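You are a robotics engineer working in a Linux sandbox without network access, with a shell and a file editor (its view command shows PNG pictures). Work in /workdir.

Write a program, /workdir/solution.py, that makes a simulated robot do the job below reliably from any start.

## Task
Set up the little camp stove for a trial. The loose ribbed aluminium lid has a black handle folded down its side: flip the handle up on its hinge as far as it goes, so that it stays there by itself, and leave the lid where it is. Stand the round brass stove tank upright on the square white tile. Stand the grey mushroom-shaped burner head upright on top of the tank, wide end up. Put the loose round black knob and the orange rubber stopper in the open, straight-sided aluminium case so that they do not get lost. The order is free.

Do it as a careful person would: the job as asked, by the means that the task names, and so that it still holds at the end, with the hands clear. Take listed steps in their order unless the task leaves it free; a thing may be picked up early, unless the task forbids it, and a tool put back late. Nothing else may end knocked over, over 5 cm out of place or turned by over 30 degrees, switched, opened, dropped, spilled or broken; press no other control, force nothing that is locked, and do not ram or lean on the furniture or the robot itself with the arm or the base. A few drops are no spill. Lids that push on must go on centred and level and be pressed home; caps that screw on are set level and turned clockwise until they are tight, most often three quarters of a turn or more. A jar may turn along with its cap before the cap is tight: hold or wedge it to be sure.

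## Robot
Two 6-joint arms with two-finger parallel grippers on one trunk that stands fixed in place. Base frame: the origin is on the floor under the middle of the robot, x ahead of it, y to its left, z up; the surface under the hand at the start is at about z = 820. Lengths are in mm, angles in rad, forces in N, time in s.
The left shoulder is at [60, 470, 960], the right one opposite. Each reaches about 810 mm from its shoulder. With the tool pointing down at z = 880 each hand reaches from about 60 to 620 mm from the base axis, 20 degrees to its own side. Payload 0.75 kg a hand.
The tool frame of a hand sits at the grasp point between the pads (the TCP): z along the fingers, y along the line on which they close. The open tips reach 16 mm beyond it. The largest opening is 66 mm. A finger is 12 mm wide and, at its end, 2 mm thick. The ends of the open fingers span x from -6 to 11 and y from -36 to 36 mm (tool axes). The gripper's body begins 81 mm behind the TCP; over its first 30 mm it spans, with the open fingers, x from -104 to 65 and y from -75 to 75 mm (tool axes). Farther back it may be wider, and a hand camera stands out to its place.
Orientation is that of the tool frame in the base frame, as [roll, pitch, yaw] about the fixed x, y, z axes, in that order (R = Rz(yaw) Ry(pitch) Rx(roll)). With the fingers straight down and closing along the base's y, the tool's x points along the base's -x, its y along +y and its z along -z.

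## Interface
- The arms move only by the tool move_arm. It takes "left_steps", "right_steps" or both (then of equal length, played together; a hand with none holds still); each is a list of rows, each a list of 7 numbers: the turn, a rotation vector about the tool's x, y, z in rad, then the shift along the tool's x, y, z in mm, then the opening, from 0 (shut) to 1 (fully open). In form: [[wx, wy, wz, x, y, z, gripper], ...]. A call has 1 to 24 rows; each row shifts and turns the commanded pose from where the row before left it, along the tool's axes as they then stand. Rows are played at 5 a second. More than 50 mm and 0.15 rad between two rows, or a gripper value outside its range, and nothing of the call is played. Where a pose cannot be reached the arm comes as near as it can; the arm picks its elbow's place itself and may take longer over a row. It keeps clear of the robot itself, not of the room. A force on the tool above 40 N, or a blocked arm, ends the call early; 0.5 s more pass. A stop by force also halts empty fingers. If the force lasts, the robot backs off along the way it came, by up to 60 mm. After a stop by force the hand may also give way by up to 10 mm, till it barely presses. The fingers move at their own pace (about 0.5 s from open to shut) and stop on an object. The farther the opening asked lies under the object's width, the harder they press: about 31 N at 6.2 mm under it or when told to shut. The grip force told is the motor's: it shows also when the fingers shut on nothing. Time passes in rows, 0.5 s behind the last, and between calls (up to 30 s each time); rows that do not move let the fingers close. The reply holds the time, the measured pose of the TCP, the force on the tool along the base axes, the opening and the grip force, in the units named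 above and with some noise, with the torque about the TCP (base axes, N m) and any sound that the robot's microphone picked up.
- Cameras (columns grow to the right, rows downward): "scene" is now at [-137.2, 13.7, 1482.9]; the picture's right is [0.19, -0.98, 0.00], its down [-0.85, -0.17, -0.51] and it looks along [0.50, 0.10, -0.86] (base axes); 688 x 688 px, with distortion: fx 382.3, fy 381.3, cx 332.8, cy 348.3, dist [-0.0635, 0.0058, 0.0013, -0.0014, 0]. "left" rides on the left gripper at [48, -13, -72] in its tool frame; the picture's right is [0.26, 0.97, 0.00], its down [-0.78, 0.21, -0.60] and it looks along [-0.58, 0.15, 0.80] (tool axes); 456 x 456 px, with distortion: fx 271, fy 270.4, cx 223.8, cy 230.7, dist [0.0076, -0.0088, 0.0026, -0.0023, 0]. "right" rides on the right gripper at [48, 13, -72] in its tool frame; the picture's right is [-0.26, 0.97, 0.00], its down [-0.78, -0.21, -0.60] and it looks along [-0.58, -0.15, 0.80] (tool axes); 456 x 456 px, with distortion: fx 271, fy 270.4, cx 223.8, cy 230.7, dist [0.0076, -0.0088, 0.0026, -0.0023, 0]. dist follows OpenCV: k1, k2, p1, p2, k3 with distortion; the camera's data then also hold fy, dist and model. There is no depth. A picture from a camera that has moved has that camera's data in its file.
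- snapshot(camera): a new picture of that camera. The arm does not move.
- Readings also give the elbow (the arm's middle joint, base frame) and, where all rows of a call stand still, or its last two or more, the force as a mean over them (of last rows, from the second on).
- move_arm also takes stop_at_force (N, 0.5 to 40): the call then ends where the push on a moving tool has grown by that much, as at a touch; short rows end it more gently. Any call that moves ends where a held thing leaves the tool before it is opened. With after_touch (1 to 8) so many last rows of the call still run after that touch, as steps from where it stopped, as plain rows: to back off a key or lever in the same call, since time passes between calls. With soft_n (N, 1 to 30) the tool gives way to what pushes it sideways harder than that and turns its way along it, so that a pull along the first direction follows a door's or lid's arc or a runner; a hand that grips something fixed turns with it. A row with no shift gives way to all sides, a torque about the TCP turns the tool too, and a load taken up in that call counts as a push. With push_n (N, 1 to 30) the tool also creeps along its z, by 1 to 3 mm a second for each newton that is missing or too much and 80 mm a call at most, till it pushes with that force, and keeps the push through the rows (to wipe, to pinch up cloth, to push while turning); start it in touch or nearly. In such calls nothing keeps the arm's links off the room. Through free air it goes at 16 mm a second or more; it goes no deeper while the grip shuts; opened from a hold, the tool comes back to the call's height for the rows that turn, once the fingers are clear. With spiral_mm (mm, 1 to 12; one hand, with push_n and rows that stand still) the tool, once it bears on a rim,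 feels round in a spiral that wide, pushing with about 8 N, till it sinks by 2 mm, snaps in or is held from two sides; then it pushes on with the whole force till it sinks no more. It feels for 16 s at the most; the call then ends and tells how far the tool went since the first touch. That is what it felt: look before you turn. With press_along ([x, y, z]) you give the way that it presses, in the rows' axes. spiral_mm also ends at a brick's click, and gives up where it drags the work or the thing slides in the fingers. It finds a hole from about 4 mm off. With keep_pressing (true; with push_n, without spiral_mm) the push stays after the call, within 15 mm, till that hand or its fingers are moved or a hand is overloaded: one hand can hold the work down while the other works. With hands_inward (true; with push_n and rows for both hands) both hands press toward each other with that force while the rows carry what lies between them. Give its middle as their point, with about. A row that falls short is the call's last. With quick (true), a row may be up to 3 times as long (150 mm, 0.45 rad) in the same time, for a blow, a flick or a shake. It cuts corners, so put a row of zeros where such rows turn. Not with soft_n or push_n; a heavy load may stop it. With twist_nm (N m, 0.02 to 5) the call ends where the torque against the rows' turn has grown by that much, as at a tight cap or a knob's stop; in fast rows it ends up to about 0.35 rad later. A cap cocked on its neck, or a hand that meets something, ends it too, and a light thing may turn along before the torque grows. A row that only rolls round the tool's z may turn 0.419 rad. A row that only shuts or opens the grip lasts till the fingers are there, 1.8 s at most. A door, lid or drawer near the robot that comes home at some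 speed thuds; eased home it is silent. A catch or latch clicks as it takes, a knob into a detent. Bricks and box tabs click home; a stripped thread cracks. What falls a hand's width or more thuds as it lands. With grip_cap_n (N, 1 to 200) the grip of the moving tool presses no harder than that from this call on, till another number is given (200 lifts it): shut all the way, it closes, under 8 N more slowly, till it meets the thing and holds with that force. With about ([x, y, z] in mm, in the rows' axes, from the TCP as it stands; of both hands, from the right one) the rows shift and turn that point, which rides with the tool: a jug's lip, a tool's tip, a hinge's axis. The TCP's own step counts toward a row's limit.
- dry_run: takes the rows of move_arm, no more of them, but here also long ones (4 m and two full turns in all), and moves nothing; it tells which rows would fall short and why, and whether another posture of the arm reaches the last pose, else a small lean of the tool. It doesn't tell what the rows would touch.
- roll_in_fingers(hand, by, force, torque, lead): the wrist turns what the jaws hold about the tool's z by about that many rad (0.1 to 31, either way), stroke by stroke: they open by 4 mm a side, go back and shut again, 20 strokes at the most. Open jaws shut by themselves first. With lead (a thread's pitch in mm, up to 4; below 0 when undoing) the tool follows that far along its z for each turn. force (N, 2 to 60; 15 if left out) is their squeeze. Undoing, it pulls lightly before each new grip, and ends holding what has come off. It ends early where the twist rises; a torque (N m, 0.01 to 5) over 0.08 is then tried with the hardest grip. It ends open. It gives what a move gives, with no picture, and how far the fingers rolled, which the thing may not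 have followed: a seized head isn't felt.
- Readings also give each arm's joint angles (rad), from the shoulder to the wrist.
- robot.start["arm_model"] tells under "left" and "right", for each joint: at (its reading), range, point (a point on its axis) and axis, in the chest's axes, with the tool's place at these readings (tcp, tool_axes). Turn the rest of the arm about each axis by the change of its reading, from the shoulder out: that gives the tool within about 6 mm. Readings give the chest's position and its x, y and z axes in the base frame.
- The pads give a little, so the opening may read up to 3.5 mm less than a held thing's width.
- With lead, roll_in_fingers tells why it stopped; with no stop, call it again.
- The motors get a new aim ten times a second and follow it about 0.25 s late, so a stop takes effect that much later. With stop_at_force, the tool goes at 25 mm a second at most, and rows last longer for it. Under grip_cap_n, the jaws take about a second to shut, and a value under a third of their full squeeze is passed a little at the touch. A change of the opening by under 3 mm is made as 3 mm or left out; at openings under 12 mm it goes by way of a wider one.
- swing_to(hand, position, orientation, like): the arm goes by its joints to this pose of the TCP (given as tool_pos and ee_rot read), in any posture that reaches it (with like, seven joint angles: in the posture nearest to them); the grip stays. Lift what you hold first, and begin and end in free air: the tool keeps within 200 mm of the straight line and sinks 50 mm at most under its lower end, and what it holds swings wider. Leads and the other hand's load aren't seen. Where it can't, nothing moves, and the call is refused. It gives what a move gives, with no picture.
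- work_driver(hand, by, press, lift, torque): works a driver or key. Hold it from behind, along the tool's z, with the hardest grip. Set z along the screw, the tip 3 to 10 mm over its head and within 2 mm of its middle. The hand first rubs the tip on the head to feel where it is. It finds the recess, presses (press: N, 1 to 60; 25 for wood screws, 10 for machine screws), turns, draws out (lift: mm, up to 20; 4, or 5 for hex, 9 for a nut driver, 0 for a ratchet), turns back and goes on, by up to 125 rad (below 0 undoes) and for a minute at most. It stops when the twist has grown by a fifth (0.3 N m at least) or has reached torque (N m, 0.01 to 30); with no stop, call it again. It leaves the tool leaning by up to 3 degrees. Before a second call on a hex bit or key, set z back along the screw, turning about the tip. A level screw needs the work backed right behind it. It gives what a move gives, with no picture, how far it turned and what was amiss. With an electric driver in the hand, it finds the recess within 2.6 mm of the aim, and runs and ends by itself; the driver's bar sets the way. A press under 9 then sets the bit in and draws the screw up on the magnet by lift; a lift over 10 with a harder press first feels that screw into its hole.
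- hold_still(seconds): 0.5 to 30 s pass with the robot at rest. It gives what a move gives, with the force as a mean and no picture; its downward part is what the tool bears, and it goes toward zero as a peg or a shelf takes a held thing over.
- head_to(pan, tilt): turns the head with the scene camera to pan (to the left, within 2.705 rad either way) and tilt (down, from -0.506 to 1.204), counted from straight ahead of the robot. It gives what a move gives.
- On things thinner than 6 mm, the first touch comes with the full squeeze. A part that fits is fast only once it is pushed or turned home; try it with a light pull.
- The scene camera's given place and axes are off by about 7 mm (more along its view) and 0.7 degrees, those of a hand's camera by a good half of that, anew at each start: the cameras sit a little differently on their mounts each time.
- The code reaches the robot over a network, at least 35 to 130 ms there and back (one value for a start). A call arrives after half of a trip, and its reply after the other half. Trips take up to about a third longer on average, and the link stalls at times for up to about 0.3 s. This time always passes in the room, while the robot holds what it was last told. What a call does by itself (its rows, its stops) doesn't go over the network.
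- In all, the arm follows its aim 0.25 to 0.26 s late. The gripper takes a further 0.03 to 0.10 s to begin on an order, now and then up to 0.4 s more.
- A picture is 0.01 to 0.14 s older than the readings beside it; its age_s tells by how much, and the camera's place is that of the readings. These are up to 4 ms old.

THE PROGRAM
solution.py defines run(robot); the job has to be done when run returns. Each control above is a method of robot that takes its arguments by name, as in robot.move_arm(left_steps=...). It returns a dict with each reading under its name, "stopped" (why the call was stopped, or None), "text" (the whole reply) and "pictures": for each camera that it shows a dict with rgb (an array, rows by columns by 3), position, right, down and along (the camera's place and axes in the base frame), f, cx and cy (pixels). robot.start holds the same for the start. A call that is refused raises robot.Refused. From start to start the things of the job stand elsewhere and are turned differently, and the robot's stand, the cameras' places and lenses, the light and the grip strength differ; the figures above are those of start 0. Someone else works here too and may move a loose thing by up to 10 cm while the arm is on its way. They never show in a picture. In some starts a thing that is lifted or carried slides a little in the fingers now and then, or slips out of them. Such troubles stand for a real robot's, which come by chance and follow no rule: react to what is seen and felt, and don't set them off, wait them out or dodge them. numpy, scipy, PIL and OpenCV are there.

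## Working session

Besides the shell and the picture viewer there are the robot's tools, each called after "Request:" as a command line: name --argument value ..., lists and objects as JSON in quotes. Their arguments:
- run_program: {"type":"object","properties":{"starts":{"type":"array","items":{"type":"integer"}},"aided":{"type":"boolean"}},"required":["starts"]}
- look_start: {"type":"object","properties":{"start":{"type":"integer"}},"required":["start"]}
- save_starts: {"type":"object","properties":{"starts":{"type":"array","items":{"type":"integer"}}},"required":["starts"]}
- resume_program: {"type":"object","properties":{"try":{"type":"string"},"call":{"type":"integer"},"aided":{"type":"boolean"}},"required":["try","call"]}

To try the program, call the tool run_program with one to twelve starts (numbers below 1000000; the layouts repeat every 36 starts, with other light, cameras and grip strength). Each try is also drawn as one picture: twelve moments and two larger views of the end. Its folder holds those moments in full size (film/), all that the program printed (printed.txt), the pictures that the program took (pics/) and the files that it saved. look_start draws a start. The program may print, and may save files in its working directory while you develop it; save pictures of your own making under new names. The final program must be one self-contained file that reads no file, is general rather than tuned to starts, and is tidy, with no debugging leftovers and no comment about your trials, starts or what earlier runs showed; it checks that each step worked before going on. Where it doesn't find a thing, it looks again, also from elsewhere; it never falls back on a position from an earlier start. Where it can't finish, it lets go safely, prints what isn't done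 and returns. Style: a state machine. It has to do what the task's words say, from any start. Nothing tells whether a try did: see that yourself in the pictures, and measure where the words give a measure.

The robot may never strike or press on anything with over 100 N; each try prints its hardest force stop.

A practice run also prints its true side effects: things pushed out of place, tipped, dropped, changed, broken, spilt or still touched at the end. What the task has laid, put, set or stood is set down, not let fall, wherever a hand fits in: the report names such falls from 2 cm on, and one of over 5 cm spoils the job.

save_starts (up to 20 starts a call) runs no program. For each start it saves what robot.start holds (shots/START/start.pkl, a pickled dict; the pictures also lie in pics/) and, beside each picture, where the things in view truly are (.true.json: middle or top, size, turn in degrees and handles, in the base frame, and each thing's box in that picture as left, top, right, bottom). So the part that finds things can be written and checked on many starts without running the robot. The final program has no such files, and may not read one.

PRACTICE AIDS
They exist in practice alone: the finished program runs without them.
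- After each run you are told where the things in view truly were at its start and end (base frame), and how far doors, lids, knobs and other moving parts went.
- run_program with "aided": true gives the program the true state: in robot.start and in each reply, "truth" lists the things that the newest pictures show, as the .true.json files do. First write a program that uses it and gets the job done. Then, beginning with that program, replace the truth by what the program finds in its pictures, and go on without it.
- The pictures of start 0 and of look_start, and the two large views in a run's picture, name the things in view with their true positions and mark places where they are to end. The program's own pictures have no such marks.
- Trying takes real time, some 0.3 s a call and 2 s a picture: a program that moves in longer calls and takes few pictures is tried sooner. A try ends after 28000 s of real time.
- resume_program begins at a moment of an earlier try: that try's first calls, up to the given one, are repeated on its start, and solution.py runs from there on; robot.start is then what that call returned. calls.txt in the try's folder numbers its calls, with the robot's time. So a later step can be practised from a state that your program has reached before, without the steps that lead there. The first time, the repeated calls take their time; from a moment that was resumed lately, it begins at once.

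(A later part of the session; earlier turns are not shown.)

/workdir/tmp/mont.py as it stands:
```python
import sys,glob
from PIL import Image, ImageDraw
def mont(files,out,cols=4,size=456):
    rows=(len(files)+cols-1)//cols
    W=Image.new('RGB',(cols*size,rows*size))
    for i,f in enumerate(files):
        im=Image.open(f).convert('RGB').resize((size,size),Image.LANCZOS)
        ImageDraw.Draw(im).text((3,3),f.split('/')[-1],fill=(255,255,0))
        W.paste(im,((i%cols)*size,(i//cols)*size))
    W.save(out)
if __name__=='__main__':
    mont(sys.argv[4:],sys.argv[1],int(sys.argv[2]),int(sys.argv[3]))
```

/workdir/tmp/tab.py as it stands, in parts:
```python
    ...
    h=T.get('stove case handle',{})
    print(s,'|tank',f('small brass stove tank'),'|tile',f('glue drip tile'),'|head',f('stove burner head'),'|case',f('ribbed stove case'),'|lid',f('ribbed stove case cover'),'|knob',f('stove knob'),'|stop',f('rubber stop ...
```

View /workdir/tmp/a.png

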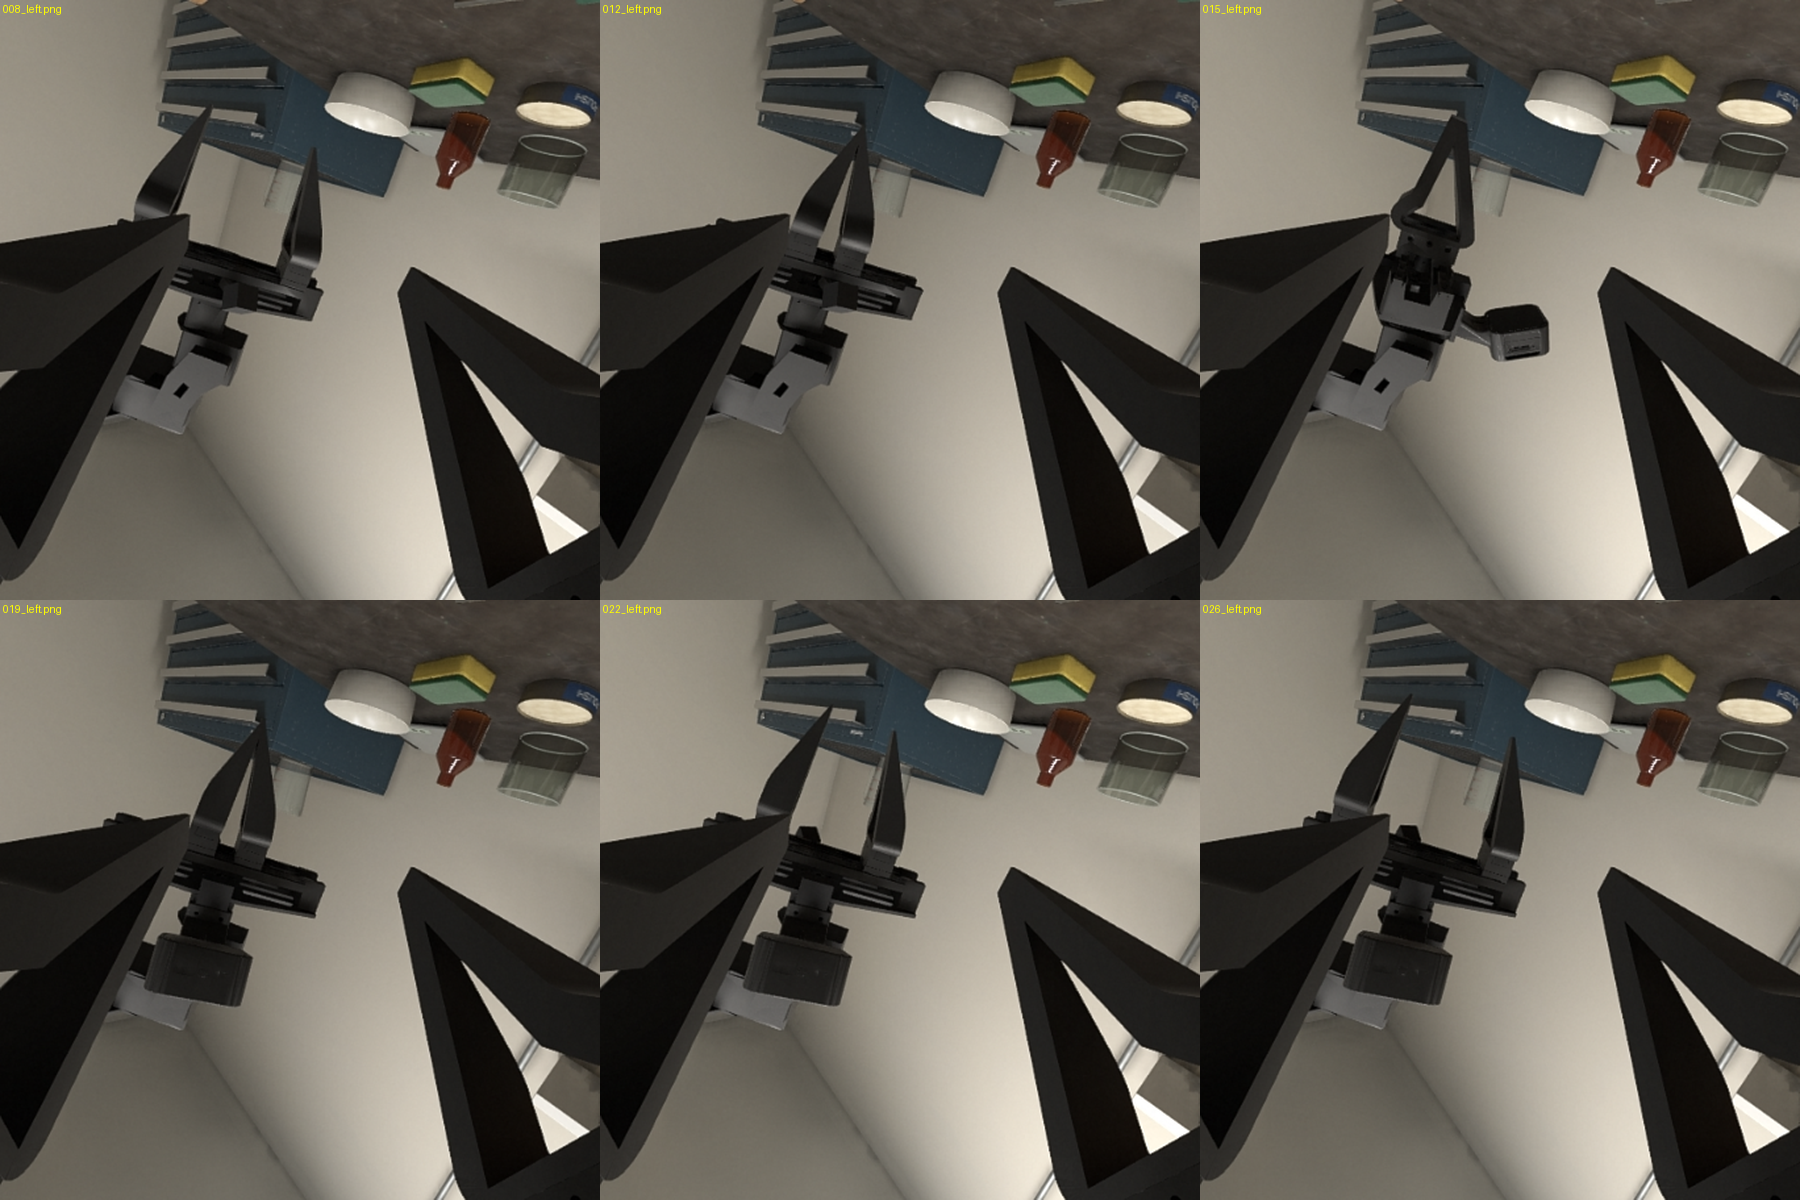

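View /workdir/tmp/b.png

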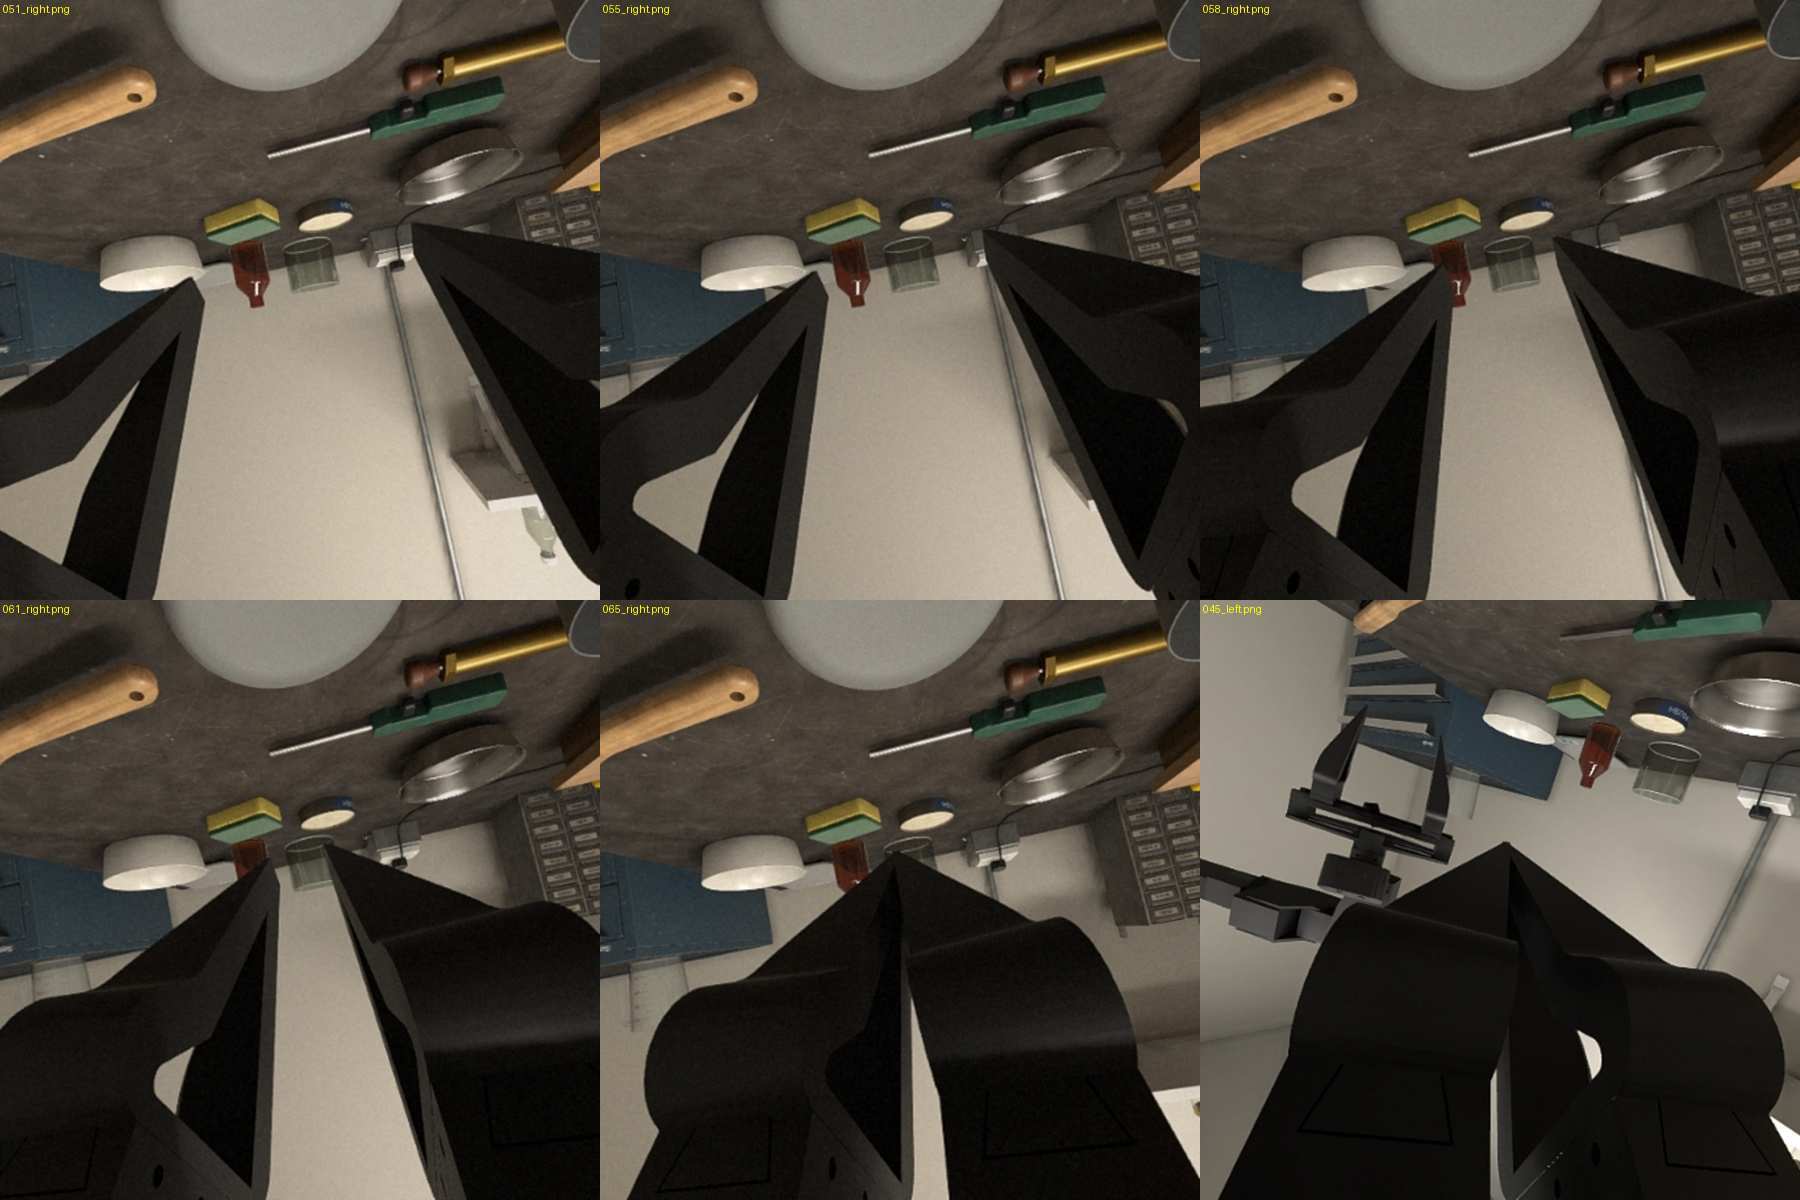

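```bash
mkdir -p /workdir/dev; cd /workdir/dev; cat > v0.py <<'E'
import numpy as np, cv2
from scipy.spatial.transform import Rotation as Rot
def rot(v): return Rot.from_rotvec(v).as_matrix()
def rvec(R): return Rot.from_matrix(R).as_rotvec()
class Pic:
    def __init__(s,d):
        s.K=np.array([[d['f'],0,d['cx']],[0,d.get('fy',d['f']),d['cy']],[0,0,1.]])
        s.rgb=cv2.undistort(d['rgb'],s.K,np.array(d['dist'],float))
        R=np.stack([d['right'],d['down'],d['along']],1); u,_,vt=np.linalg.svd(R)
        s.R=u@vt; s.p=np.array(d['position'],float); s.R0=s.R.copy(); s.p0=s.p.copy()
        s.img=cv2.GaussianBlur(np.sqrt(s.rgb.astype(np.float32)+4)*16,(0,0),0.7)
        s.mask=np.zeros(s.rgb.shape[:2],np.uint8)
    def proj(s,P):
        c=(P-s.p)@s.R
        return c[...,:2]/c[...,2:]*[s.K[0,0],s.K[1,1]]+s.K[:2,2]
    def ray(s,uv):
        uv=np.asarray(uv,float); x=(uv-s.K[:2,2])/[s.K[0,0],s.K[1,1]]
        return np.concatenate([x,np.ones(x.shape[:-1]+(1,))],-1)@s.R.T
def arc(cx,cz,a,b,t0,t1,n=8):
    t=np.radians(np.linspace(t0,t1,n)); return list(zip(cx+a*np.cos(t),cz+b*np.sin(t)))
class Round:
    def __init__(s,prof,rings=()):
        s.prof=np.array(prof,float); d=np.diff(s.prof,axis=0); L=np.hypot(*d.T)
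        ang=np.arctan2(-d[:,0],d[:,1])
        rows=[]; s.creases=[]
        for i in range(len(d)):
            for t in np.linspace(0,1,max(2,int(L[i]/1.5)+1)): rows.append([*(s.prof[i]+t*d[i]),ang[i],1])
            if i+1<len(d):
                turn=ang[i+1]-ang[i]
                rows[-1][3]=turn>-0.3
                if abs(turn)>0.6: s.creases.append((*s.prof[i+1],ang[i],ang[i+1]))
        s.g=np.array(rows); s.rings=rings
        s.h=s.prof[:,1].max(); s.r=s.prof[:,0].max()
        s.zs=np.arange(0,s.h,0.25)+0.125
        s.rs=np.zeros_like(s.zs)
        for a,b in zip(s.prof[:-1],s.prof[1:]):
            m=(s.zs>=min(a[1],b[1]))&(s.zs<max(a[1],b[1]))
            s.rs[m]=np.maximum(s.rs[m],a[0]+(b[0]-a[0])*(s.zs[m]-a[1])/(b[1]-a[1]+1e-9))
    def inside(s,P):
        return np.hypot(P[...,0],P[...,1])<np.interp(P[...,2],s.zs,s.rs,left=-1,right=-1)-0.15
    def contour(s,c):
        n=int(np.clip(s.r*3,48,120)); ph=np.arange(n+1)*2*np.pi/n
        r,z,a,ok=s.g.T
        f=np.cos(a)[:,None]*((c[0]*np.cos(ph)+c[1]*np.sin(ph))[None]-r[:,None])+(np.sin(a)*(c[2]-z))[:,None]
        i,j=np.nonzero((f[:-1]*f[1:]<0)&(ok[:-1,None]>0)); t=f[i,j]/(f[i,j]-f[i+1,j])
        A=np.c_[s.g[i,:3]+t[:,None]*(s.g[i+1,:3]-s.g[i,:3]),ph[j]]
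        rr,zz,aa,pp=A.T
        nr,nz=c[2]-zz,-((c[0]*np.cos(pp)+c[1]*np.sin(pp))-rr); sg=np.sign(nr*np.cos(aa)+nz*np.sin(aa)); A[:,2]=np.arctan2(nz*sg,nr*sg)
        i,j=np.nonzero(f[:,:-1]*f[:,1:]<0); t=f[i,j]/(f[i,j]-f[i,j+1])
        B=np.c_[s.g[i,:3],ph[j]+t*2*np.pi/n]
        out=[A,B]; kind=[np.zeros(len(A)+len(B))]
        for rr,zz,a0,a1 in s.creases:
            w=c[0]*np.cos(ph[:-1])+c[1]*np.sin(ph[:-1])-rr
            m=(np.cos(a0)*w+np.sin(a0)*(c[2]-zz)>0)&(np.cos(a1)*w+np.sin(a1)*(c[2]-zz)>0)
            am=np.arctan2(-w,np.full(n,c[2]-zz))
            out.append(np.c_[np.full(n,rr),np.full(n,zz),am,ph[:-1]][m]); kind.append(np.ones(m.sum()))
        r,z,a,ph=np.concatenate(out).T
        return np.c_[r*np.cos(ph),r*np.sin(ph),z],np.c_[np.cos(a)*np.cos(ph),np.cos(a)*np.sin(ph),np.sin(a)],np.concatenate(kind)
class Slab:
    def __init__(s,w,h): s.w=w/2; s.h=h; s.r=w/2**.5
    def inside(s,P): return (abs(P[...,:2]).max(-1)<s.w-.15)&(P[...,2]>0)&(P[...,2]<s.h-.15)
    def contour(s,c):
        t=np.linspace(-.94,.94,24)*s.w; P=[];N=[]
        for k in range(4):
            R=rot([0,0,k*np.pi/2]); p=np.c_[np.full(24,s.w),t,np.full(24,s.h)]@R.T
            n=np.cross(R[:,1],c-p); P.append(p); N.append(n/np.linalg.norm(n,axis=1)[:,None])
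        return np.concatenate(P),np.concatenate(N),np.zeros(96)
class Thing:
    def __init__(s,name,shape,p,R=None): s.name=name; s.shape=shape; s.p=np.array(p,float); s.R=np.eye(3) if R is None else R
    def hides(s,P,eye):
        P=(P-s.p)@s.R; e=(eye-s.p)@s.R; d=e-P; d/=np.linalg.norm(d,axis=1)[:,None]
        mid=np.array([0,0,s.shape.h/2]); rad=np.hypot(s.shape.r,s.shape.h/2)
        t=((mid-P)*d).sum(1); q=rad**2-((P+t[:,None]*d-mid)**2).sum(1)
        m=(q>0)&(t+np.sqrt(abs(q))>0); out=np.zeros(len(P),bool)
        a=np.maximum(t[m]-np.sqrt(q[m]),0.6); b=t[m]+np.sqrt(q[m])
        T=a[:,None]+(b-a)[:,None]*np.linspace(0,1,40)**1.5
        out[m]=s.shape.inside(P[m,None]+T[...,None]*d[m,None]).any(1)
        return out
def outline(pic,th,things,gap=2.5):
    P,N,kind=th.shape.contour((pic.p-th.p)@th.R)
    W=P@th.R.T+th.p; uv=pic.proj(W); H=pic.rgb.shape[0]
    ok=((W-pic.p)@pic.R[:,2]>20)&(uv>5).all(1)&(uv<H-6).all(1)
    _,first=np.unique(np.floor(uv/gap)@[1,4096.],return_index=True); k=np.zeros(len(P),bool); k[first]=True; ok&=k
    ok[ok]=pic.mask[uv[ok,1].astype(int),uv[ok,0].astype(int)]==0
    for o in things:
        if ok.any(): ok[ok]=~o.hides(W[ok],pic.p)
    n=(N@th.R.T@pic.R)[:,:2]; n/=np.linalg.norm(n,axis=1)[:,None]+1e-9
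    return P[ok],n[ok],kind[ok]
def edge_offsets(pic,uv,n,sig):
    reach=max(3,2.5*sig); s=np.arange(-reach-.5,reach+.51,.5); tg=n[:,::-1]*[-1,1]
    prof=0
    for k in(-1.5,0,1.5):
        q=(uv[:,None]+k*tg[:,None]+s[None,:,None]*n[:,None]).astype(np.float32)
        prof=prof+cv2.remap(pic.img,q[...,0],q[...,1],cv2.INTER_LINEAR,borderMode=cv2.BORDER_REPLICATE)/3
    e=np.linalg.norm(prof[:,2:]-prof[:,:-2],axis=2); s=s[1:-1]
    l,c,r=e[:,:-2],e[:,1:-1],e[:,2:]; peak=(c>=l)&(c>r)
    pos=s[1:-1]+.25*(l-r)/np.minimum(l-2*c+r,-1e-6)*peak
    st=c**2/(c**2+6.**2)*peak
    w=st**1.5*np.exp(-.5*(pos/sig)**2); j=w.argmax(1); i=np.arange(len(j))
    return pos[i,j],w[i,j]**2/(w.sum(1)+.05)/(w[i,j]+.1),st[i,j]
def draw(pic,things,scale=2):
    im=cv2.resize(pic.rgb,None,fx=scale,fy=scale,interpolation=cv2.INTER_CUBIC)
    for th in things:
        P,n,k=outline(pic,th,things)
        for (u,v),kk in zip((pic.proj(P@th.R.T+th.p)+.5)*scale-.5,k): cv2.circle(im,(int(round(u)),int(round(v))),1 if scale>2 else 0,(0,255,0) if kk==0 else (255,0,255),-1)
    return im
def fit_cam(pic,things,sigs=(8,6,4,3,2,2,1.5,1.2,1,1)):
    for sig in sigs:
        W=[];N=[]
        for th in things:
            P,n,k=outline(pic,th,things); W.append(P@th.R.T+th.p); N.append(n)
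        W=np.concatenate(W);N=np.concatenate(N); uv=pic.proj(W)
        d,w,st=edge_offsets(pic,uv,N,sig)
        c=(W-pic.p)@pic.R; f=pic.K[0,0]
        g=np.c_[N*f/c[:,2:],-(N*c[:,:2]).sum(1)*f/c[:,2]**2]@pic.R.T
        J=np.c_[-g,-np.cross(W-pic.p,g)]
        w=w/sig**2; pr=np.diag([1/15**2]*3+[1/.1**2]*3); x0=np.r_[pic.p-pic.p0,rvec(pic.R@pic.R0.T)]
        x=np.linalg.solve(J.T@(J*w[:,None])+pr,J.T@(w*d)-pr@x0)
        pic.p=pic.p+x[:3]; pic.R=rot(x[3:])@pic.R
    return np.mean((abs(d)<1)&(st>.3)),len(d)
def coarse(pic,things):
    gx=cv2.Sobel(pic.img,cv2.CV_32F,1,0)/8; gy=cv2.Sobel(pic.img,cv2.CV_32F,0,1)/8
    S=[]
    for k in range(8):
        a=k*np.pi/8; e=((gx*np.cos(a)+gy*np.sin(a))**2).sum(2); t=((gx*np.sin(a)-gy*np.cos(a))**2).sum(2)
        S.append(cv2.GaussianBlur((e-t)/(e+t+36),(0,0),2.))
    S=np.array(S); W=[];N=[]
    for th in things:
        P,n,k=outline(pic,th,things,5); W.append(P@th.R.T+th.p); N.append(n)
    W=np.concatenate(W);N=np.concatenate(N); b=np.round(np.arctan2(N[:,1],N[:,0])/(np.pi/8)).astype(int)%8
    a=np.radians(np.arange(-7,7.1,.7)); G=np.stack(np.meshgrid(a,a,np.radians(np.arange(-6,6.1,2))),-1).reshape(-1,3)
    Rs=pic.R@rot(G); c=np.einsum('nj,hjk->hnk',W-pic.p,Rs); uv=np.clip(np.round(c[...,:2]/c[...,2:]*pic.K[0,0]+pic.K[:2,2]).astype(int),0,len(pic.img)-1)
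    sc=S[b,uv[...,1],uv[...,0]].mean(1); pic.R=Rs[sc.argmax()]
    return sc.max()
SH=dict(
 tank=Round([(0,0),(29,0),(31,2),(31,38)]+arc(23,38,8,9,10,65,5)+[(18,51),(7.5,55),(7.5,66),(0,66)]),
 head=Round([(0,0),(18,0),(18,4),(7,4),(7,34),(24,34),(24,45),(16,48),(8,49.5),(0,50)]),
 stopper=Round([(0,0),(13.5,0),(11,26),(0,26)]),
 knob=Round([(0,0),(17.3,0),(17.3,12),(16,16),(0,18)]),
 case=Round([(0,0),(52.5,0),(52.5,75),(0,75)]),
 lid=Round([(0,0),(55.5,0),(55.5,3),(54,3.5),(54,44)]+arc(42,44,12,12,10,90)+[(0,57)]),
 tile=Slab(90,6))
NAMES={'small brass stove tank':'tank','stove burner head':'head','rubber stopper':'stopper','stove knob':'knob','ribbed stove case':'case','ribbed stove case cover':'lid','glue drip tile':'tile'}
def true_things(lists):
    T={}
    for l in lists:
        for t in l:
            if t['name'] in NAMES:
                n=NAMES[t['name']]; T[n]=Thing(n,SH[n],[*t['centre'][:2],t['foot_top_z'][0]],rot([0,0,np.radians(t['yaw'])]))
    return list(T.values())
E
cat > t1.py <<'E'
import pickle,json,sys
from v0 import *
from PIL import Image
log=pickle.load(open('../runs/004_start0/log.pkl','rb'))
th=true_things([json.load(open('../shots/0/pics/000_scene.true.json'))['things']])
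print(type(log[0]['truth']), str(log[0]['truth'])[:200])
k=0; ims=[]
for r in log:
    for c,d in r['pictures'].items():
        pic=Pic(d)
        if c!='scene':
            dark=(cv2.GaussianBlur(pic.rgb.max(2),(0,0),2)<42).astype(np.uint8); dark[:165]=0
            pic.mask=cv2.dilate(cv2.morphologyEx(dark,cv2.MORPH_OPEN,np.ones((9,9))),np.ones((11,11)))
        sc=coarse(pic,th); q=fit_cam(pic,th)
        tcp=np.array(last[c+'_tool_pos']) if c!='scene' and k>2 else pic.p0
        dR=pic.R@pic.R0.T
        print(k,c,'%.2f'%sc,np.round(q,2),'dp',np.round(pic.p-pic.p0,1),'dR',np.round(np.degrees(rvec(dR)),1),'dtcp',np.round(pic.p+dR@(tcp-pic.p0)-tcp,1))
        Image.fromarray(draw(pic,th,3)).save(f'../tmp/f{k:02d}.png'); k+=1
    if 't' in r: last=r
E
python3 t1.py; cd ..; python3 tmp/mont.py tmp/a.png 2 900 tmp/f04.png tmp/f07.png tmp/f09.png tmp/f13.png
```

```text
<class 'list'> [{'name': 'stove case handle', 'centre': [338.0, -112.0, 860.0], 'handles': [[334.0, -113.0, 866.0]], 'moves': 'turns', 'axis': [0.22, -0.98, 0.0], 'pivot': [334.0, -113.0, 824.0], 'now': -0.0, 'shut_
0 scene 0.35 [  0.82 444.  ] dp [ 9.  -8.3 11.1] dR [ 0.4  1.1 -0.2] dtcp [ 9.  -8.3 11.1]
1 right 0.35 [  0.8 441. ] dp [-9.7 -3.7  4.4] dR [4.3 1.3 1.2] dtcp [-9.7 -3.7  4.4]
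2 left 0.38 [  0.89 493.  ] dp [-3.1 -6.2  0.9] dR [ 2.9 -2.8  0.4] dtcp [-3.1 -6.2  0.9]
3 right 0.25 [  0.65 466.  ] dp [-9.1 -0.3  6.2] dR [3.8 1.5 1. ] dtcp [-10.9   5.3   4.3]
4 right 0.21 [3.80e-01 4.89e+02] dp [-5.6 -2.7  5.4] dR [3.8 1.2 5.3] dtcp [-6.5  6.6  4. ]
5 right 0.27 [  0.69 323.  ] dp [-10.   -1.8   2.6] dR [4.4 0.8 0.5] dtcp [-10.9   4.3   1.3]
6 right 0.33 [6.30e-01 7.23e+02] dp [-1.3 -6.  -1.8] dR [3.4 0.4 0.4] dtcp [-2.1 -1.7  1.2]
7 right 0.31 [5.90e-01 6.77e+02] dp [ 2.8 -7.4 -2.2] dR [ 2.9 -0.3 -0.5] dtcp [ 3.8 -5.1  1.6]
8 right 0.21 [  0.68 444.  ] dp [-11.4   0.2   5.7] dR [3.8 1.3 0.4] dtcp [-13.    5.3   4. ]
9 right 0.16 [2.90e-01 4.68e+02] dp [ 0.3 -2.6 -1. ] dR [ 4.8  2.1 -3.7] dtcp [-2.1 -4.  -4.9]
10 right 0.36 [  0.76 326.  ] dp [-10.3  -0.4   3.6] dR [4.  0.8 0.9] dtcp [-11.2   5.5   2.4]
11 left 0.35 [  0.8 246. ] dp [-5.2 -5.1  1.7] dR [ 3.8 -2.1 -1.4] dtcp [-2.3 -1.6  4.4]
12 left 0.25 [  0.53 285.  ] dp [-6.1 -6.9 -0.4] dR [ 2.8 -2.6 -2.2] dtcp [-3.8 -7.9  3.7]
13 left 0.43 [  0.61 228.  ] dp [  1.5 -14.3  -0.6] dR [ 2.1 -2.2 -0.5] dtcp [  2.4 -14.1   3.1]
14 left 0.33 [  0.78 252.  ] dp [-7.5 -3.8  0.1] dR [ 3.4 -3.2 -1.6] dtcp [-3.1 -1.   3.7]
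15 left 0.31 [  0.73 451.  ] dp [-6.3 -4.3  0.5] dR [ 2.6 -2.8 -1.1] dtcp [-2.6 -2.1  3.5]
16 left 0.35 [  0.63 372.  ] dp [-10.2  -4.2  -0.5] dR [ 2.9 -3.6 -0.8] dtcp [-5.5 -1.4  3.4]
17 scene 0.34 [  0.84 442.  ] dp [ 8.  -6.4 11.3] dR [ 0.3  1.  -0.3] dtcp [ 8.  -6.4 11.3]
```

View /workdir/tmp/a.png

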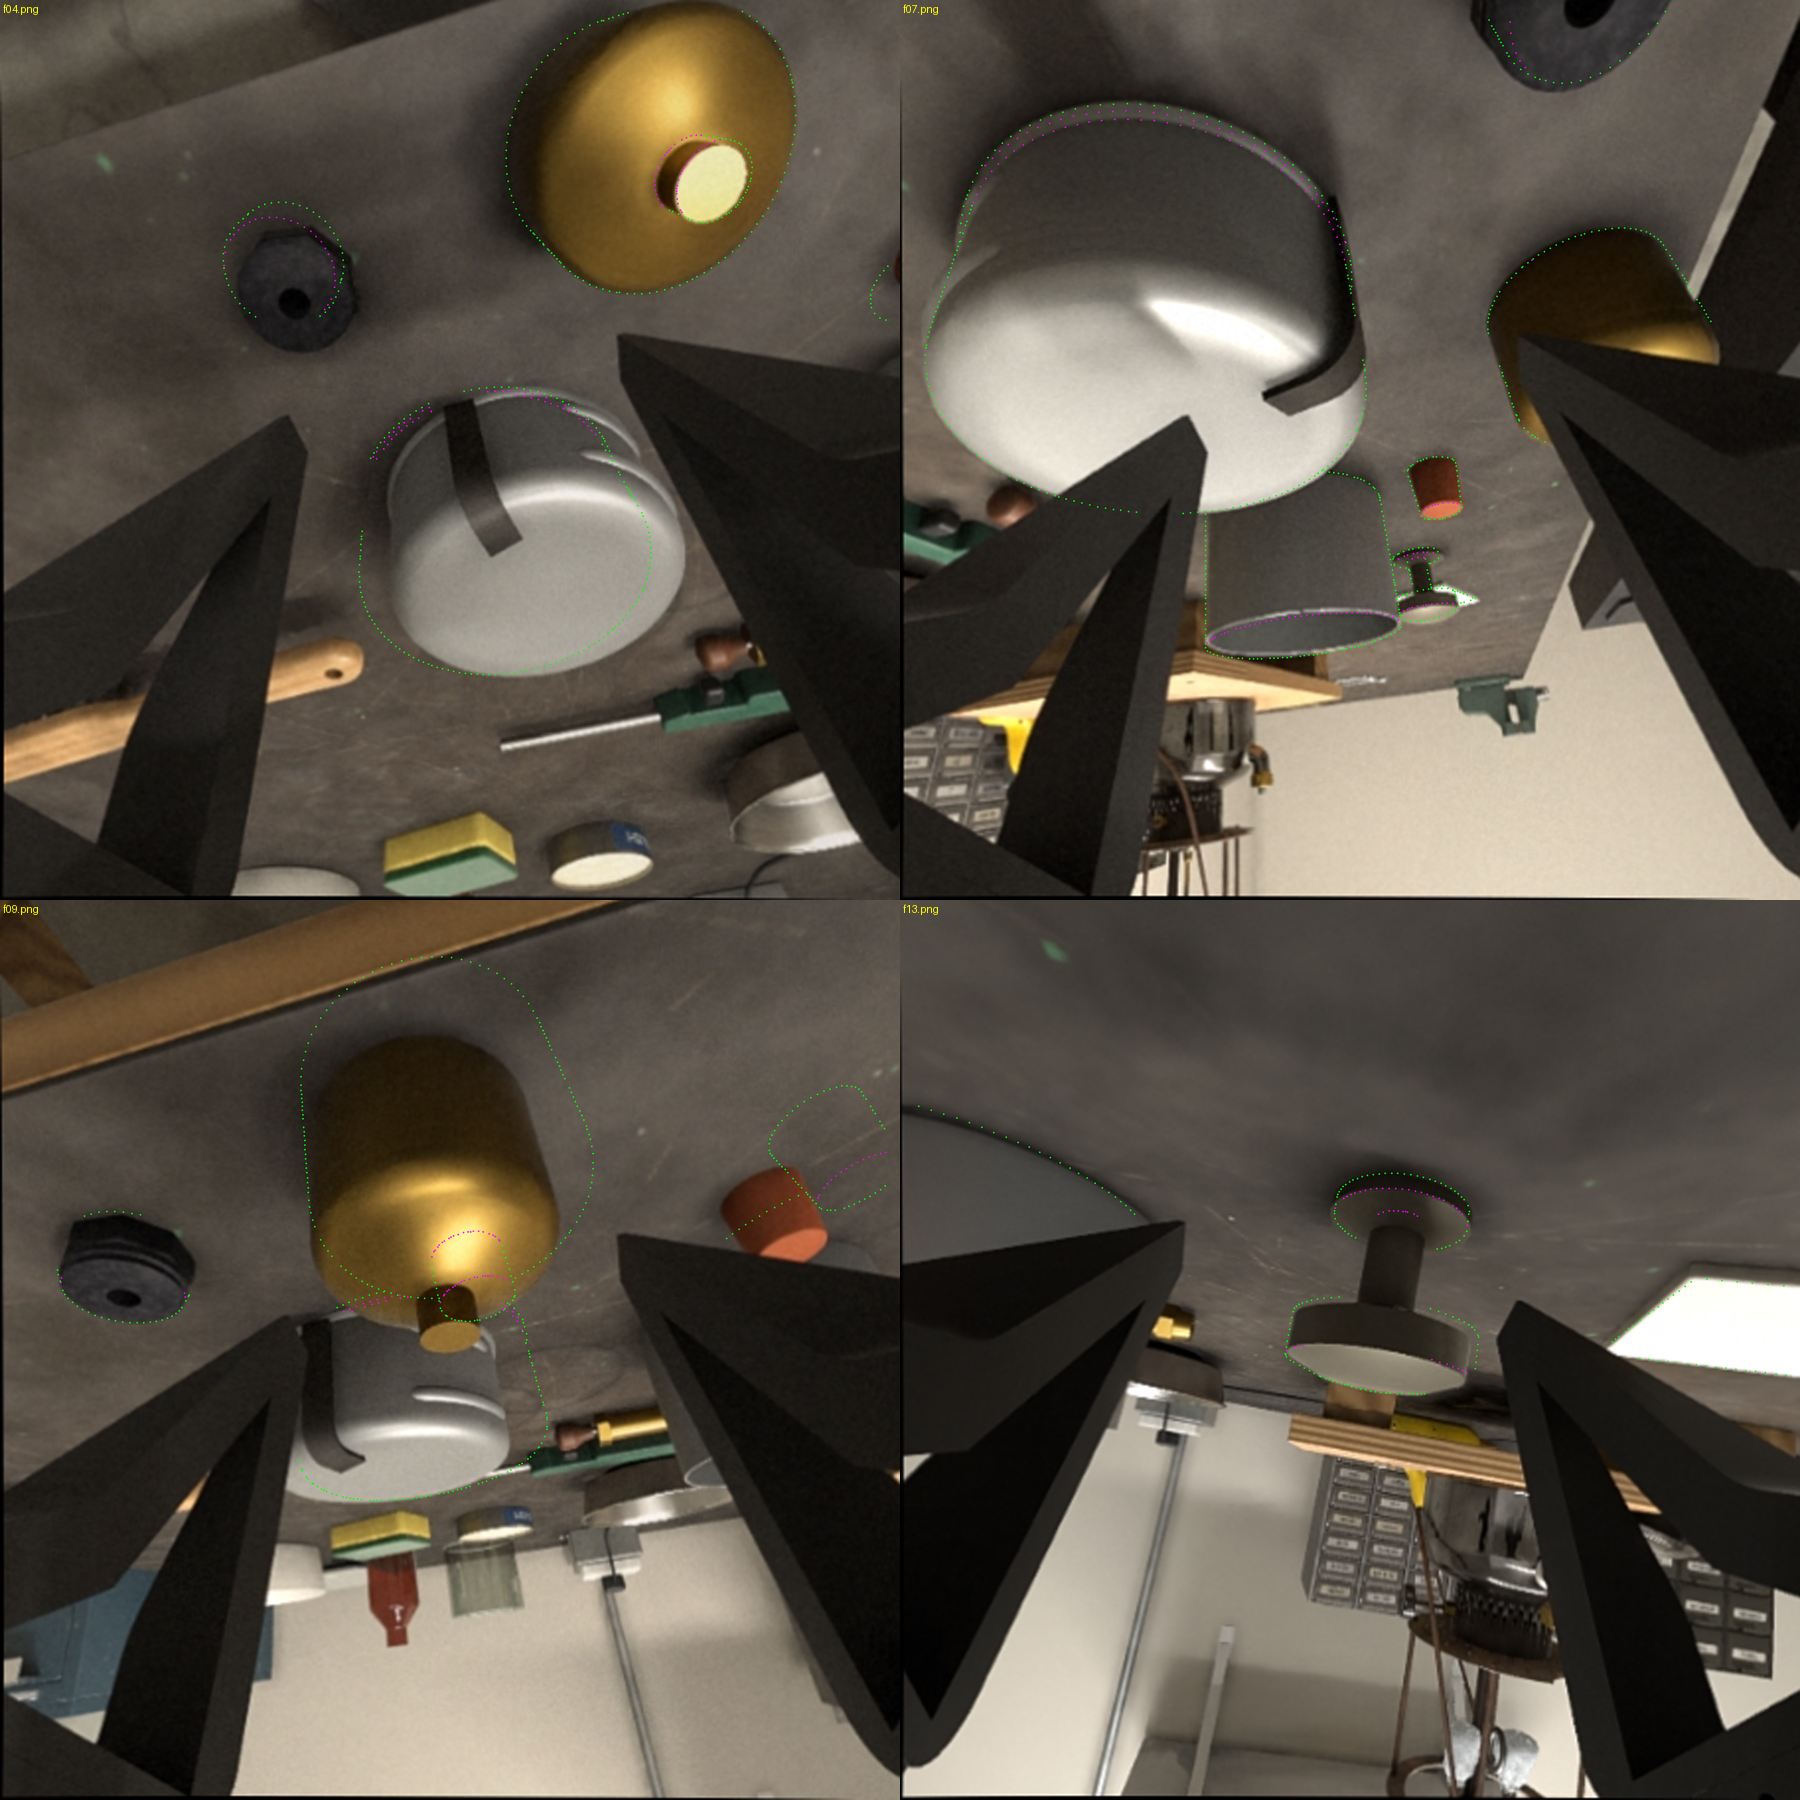

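```bash
cd /workdir; cat > dev/k0.py <<'E'
import numpy as np
from scipy.spatial.transform import Rotation as Rot
def rot(v): return Rot.from_rotvec(v).as_matrix()
def rvec(R): return Rot.from_matrix(R).as_rotvec()
DOWN=np.diag([-1.,1,-1]); Z=np.array([0,0,1.])
class Chain:
    def __init__(s,start,h):
        m=start['arm_model'][h]; k=[i for i,a in enumerate(m['axis']) if any(a)]; s.k=k
        s.at=np.array(m['at'])[k]; s.range=np.array(m['range'])[k]
        s.pt=np.array(m['point'])[k]+start['chest position']; a=np.array(m['axis'])[k]; s.ax=a/np.linalg.norm(a,axis=1)[:,None]
        s.p0=np.array(m['tcp'])+start['chest position']; u,_,vt=np.linalg.svd(np.array(m['tool_axes']).T); s.R0=u@vt
        s.shoulder=s.pt[1]
    def fk(s,q):
        R=np.eye(3); t=np.zeros(3); A=[];P=[]
        for a,p,E in zip(s.ax,s.pt,rot(s.ax*(q-s.at)[:,None])):
            A.append(R@a); P.append(R@p+t); t=t+R@(p-E@p); R=R@E
        p=R@s.p0+t; A=np.array(A); s.P=np.array(P)
        return p,R@s.R0,np.r_[np.cross(A,p-s.P).T,A.T]
    def ik(s,p,R,q):
        q=np.array(q)
        for _ in range(30):
            p1,R1,J=s.fk(q); W=np.array([1,1,1,200,200,200.]); e=np.r_[p-p1,rvec(R@R1.T)]*W; J=J*W[:,None]
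            if np.linalg.norm(e)<.01: break
            d=np.linalg.solve(J.T@J+np.eye(6)*10,J.T@e); q+=d*min(1,.4/abs(d).max())
        return q
def tool(ch,p,rel=0.,lean=0.):
    d=np.array(p)[:2]-ch.shoulder[:2]; a=np.arctan2(d[1],d[0])
    return rot(Z*a)@rot([0,-lean,0])@rot(Z*rel)@DOWN
E
cat dev/k0.py > solution.py; cat >> solution.py <<'E'
import pickle
def run(robot):
    log=[]; last=[robot.start]; mv=[]
    ch={h:Chain(robot.start,h) for h in('left','right')}
    def pose(h):
        r=last[0]; return np.array(r[h+'_tool_pos']),Rot.from_euler('xyz',r[h+'_ee_rot']).as_matrix()
    cmd={h:pose(h) for h in('left','right')}
    def go(h,p,rel=0,lean=0,g=1.0,step=30,pic=True,R=None):
        p0,R0=cmd[h]; p=np.array(p,float)
        if R is None: R=tool(ch[h],p,rel,lean)
        w=rvec(R0.T@R)
        n=int(max(1,np.ceil(np.linalg.norm(p-p0)/step),np.ceil(np.linalg.norm(w)/0.14)))
        rows=[];Rc=R0
        for i in range(n):
            rows.append([*(w/n),*(Rc.T@(p-p0)/n),g]); Rc=Rc@rot(w/n)
        rows.append([0,0,0,0,0,0,g])
        r=robot.move_arm(**{h+'_steps':[[float(v) for v in x] for x in rows]})
        last[0]=r; cmd[h]=(p,R); mv.append((h,p,R,r))
        if r['stopped'] or np.linalg.norm(pose(h)[0]-p)>15: print(h,p,r['text'])
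        if pic: snap(h)
    def snap(c):
        r=robot.snapshot(camera=c); log.append((c,last[0],r))
    T={t['name']:np.array(t['centre']) for t in robot.start['truth']}
    def at(n,z,d=(0,0)): return [T[n][0]+d[0],T[n][1]+d[1],z]
    tank,tile,head,case,lid,knob,stop='small brass stove tank','glue drip tile','stove burner head','ribbed stove case','ribbed stove case cover','stove knob','rubber stopper'
    go('left',[260,330,1060],.3); go('right',[260,-330,1060],-.3); snap('scene')
    h='right'
    go(h,at(knob,1000),0); go(h,at(knob,930),0); go(h,at(knob,925),-1.0,g=.75); go(h,at(knob,925),1.0,g=.5)
    go(h,at(lid,930,(-50,-10)),-.7,g=.25); go(h,at(lid,930,(-50,-10)),-.7,-.3,g=0); go(h,at(lid,935,(-20,-50)),0,.5)
    go(h,at(tank,960),0,.2); go(h,at(tank,930,(-10,-30)),0,.5); go(h,at(tank,935),-1.2,.2); go(h,at(knob,1000),-2.2,0);go(h,at(knob,950),-1,0)
    go(h,[260,-330,1060],-.3)
    h='left'
    go(h,at(head,1000),0,0); go(h,at(head,930),0,0); go(h,at(head,925),1.2,0,g=.75); go(h,at(head,925),-1.0,0,g=.5); go(h,at(head,925,(-10,30)),0,.5,g=.25)
    go(h,at(tile,940),0,0,g=0); go(h,at(tile,940),0,.4); go(h,at(tile,950),1.5,0)
    go(h,at(stop,960),0,.3); go(h,at(stop,925),0,.25); go(h,at(case,960),0,.35); go(h,at(case,940,(-20,30)),1.0,.3); go(h,at(tank,950,(-20,40)),0,.45)
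    go(h,at(head,1000),0,0)
    p=np.array(at(head,980.)); R=tool(ch[h],p)
    for ax in (2,0,1):
        for sgn in (-1,1,-1):
            for k in range(5):
                p[ax]+=sgn*(4 if ax==2 else 2); go(h,p,R=R,pic=False)
    pickle.dump((robot.start,log,mv),open('log.pkl','wb'))
E
```

```text
(no output)
```

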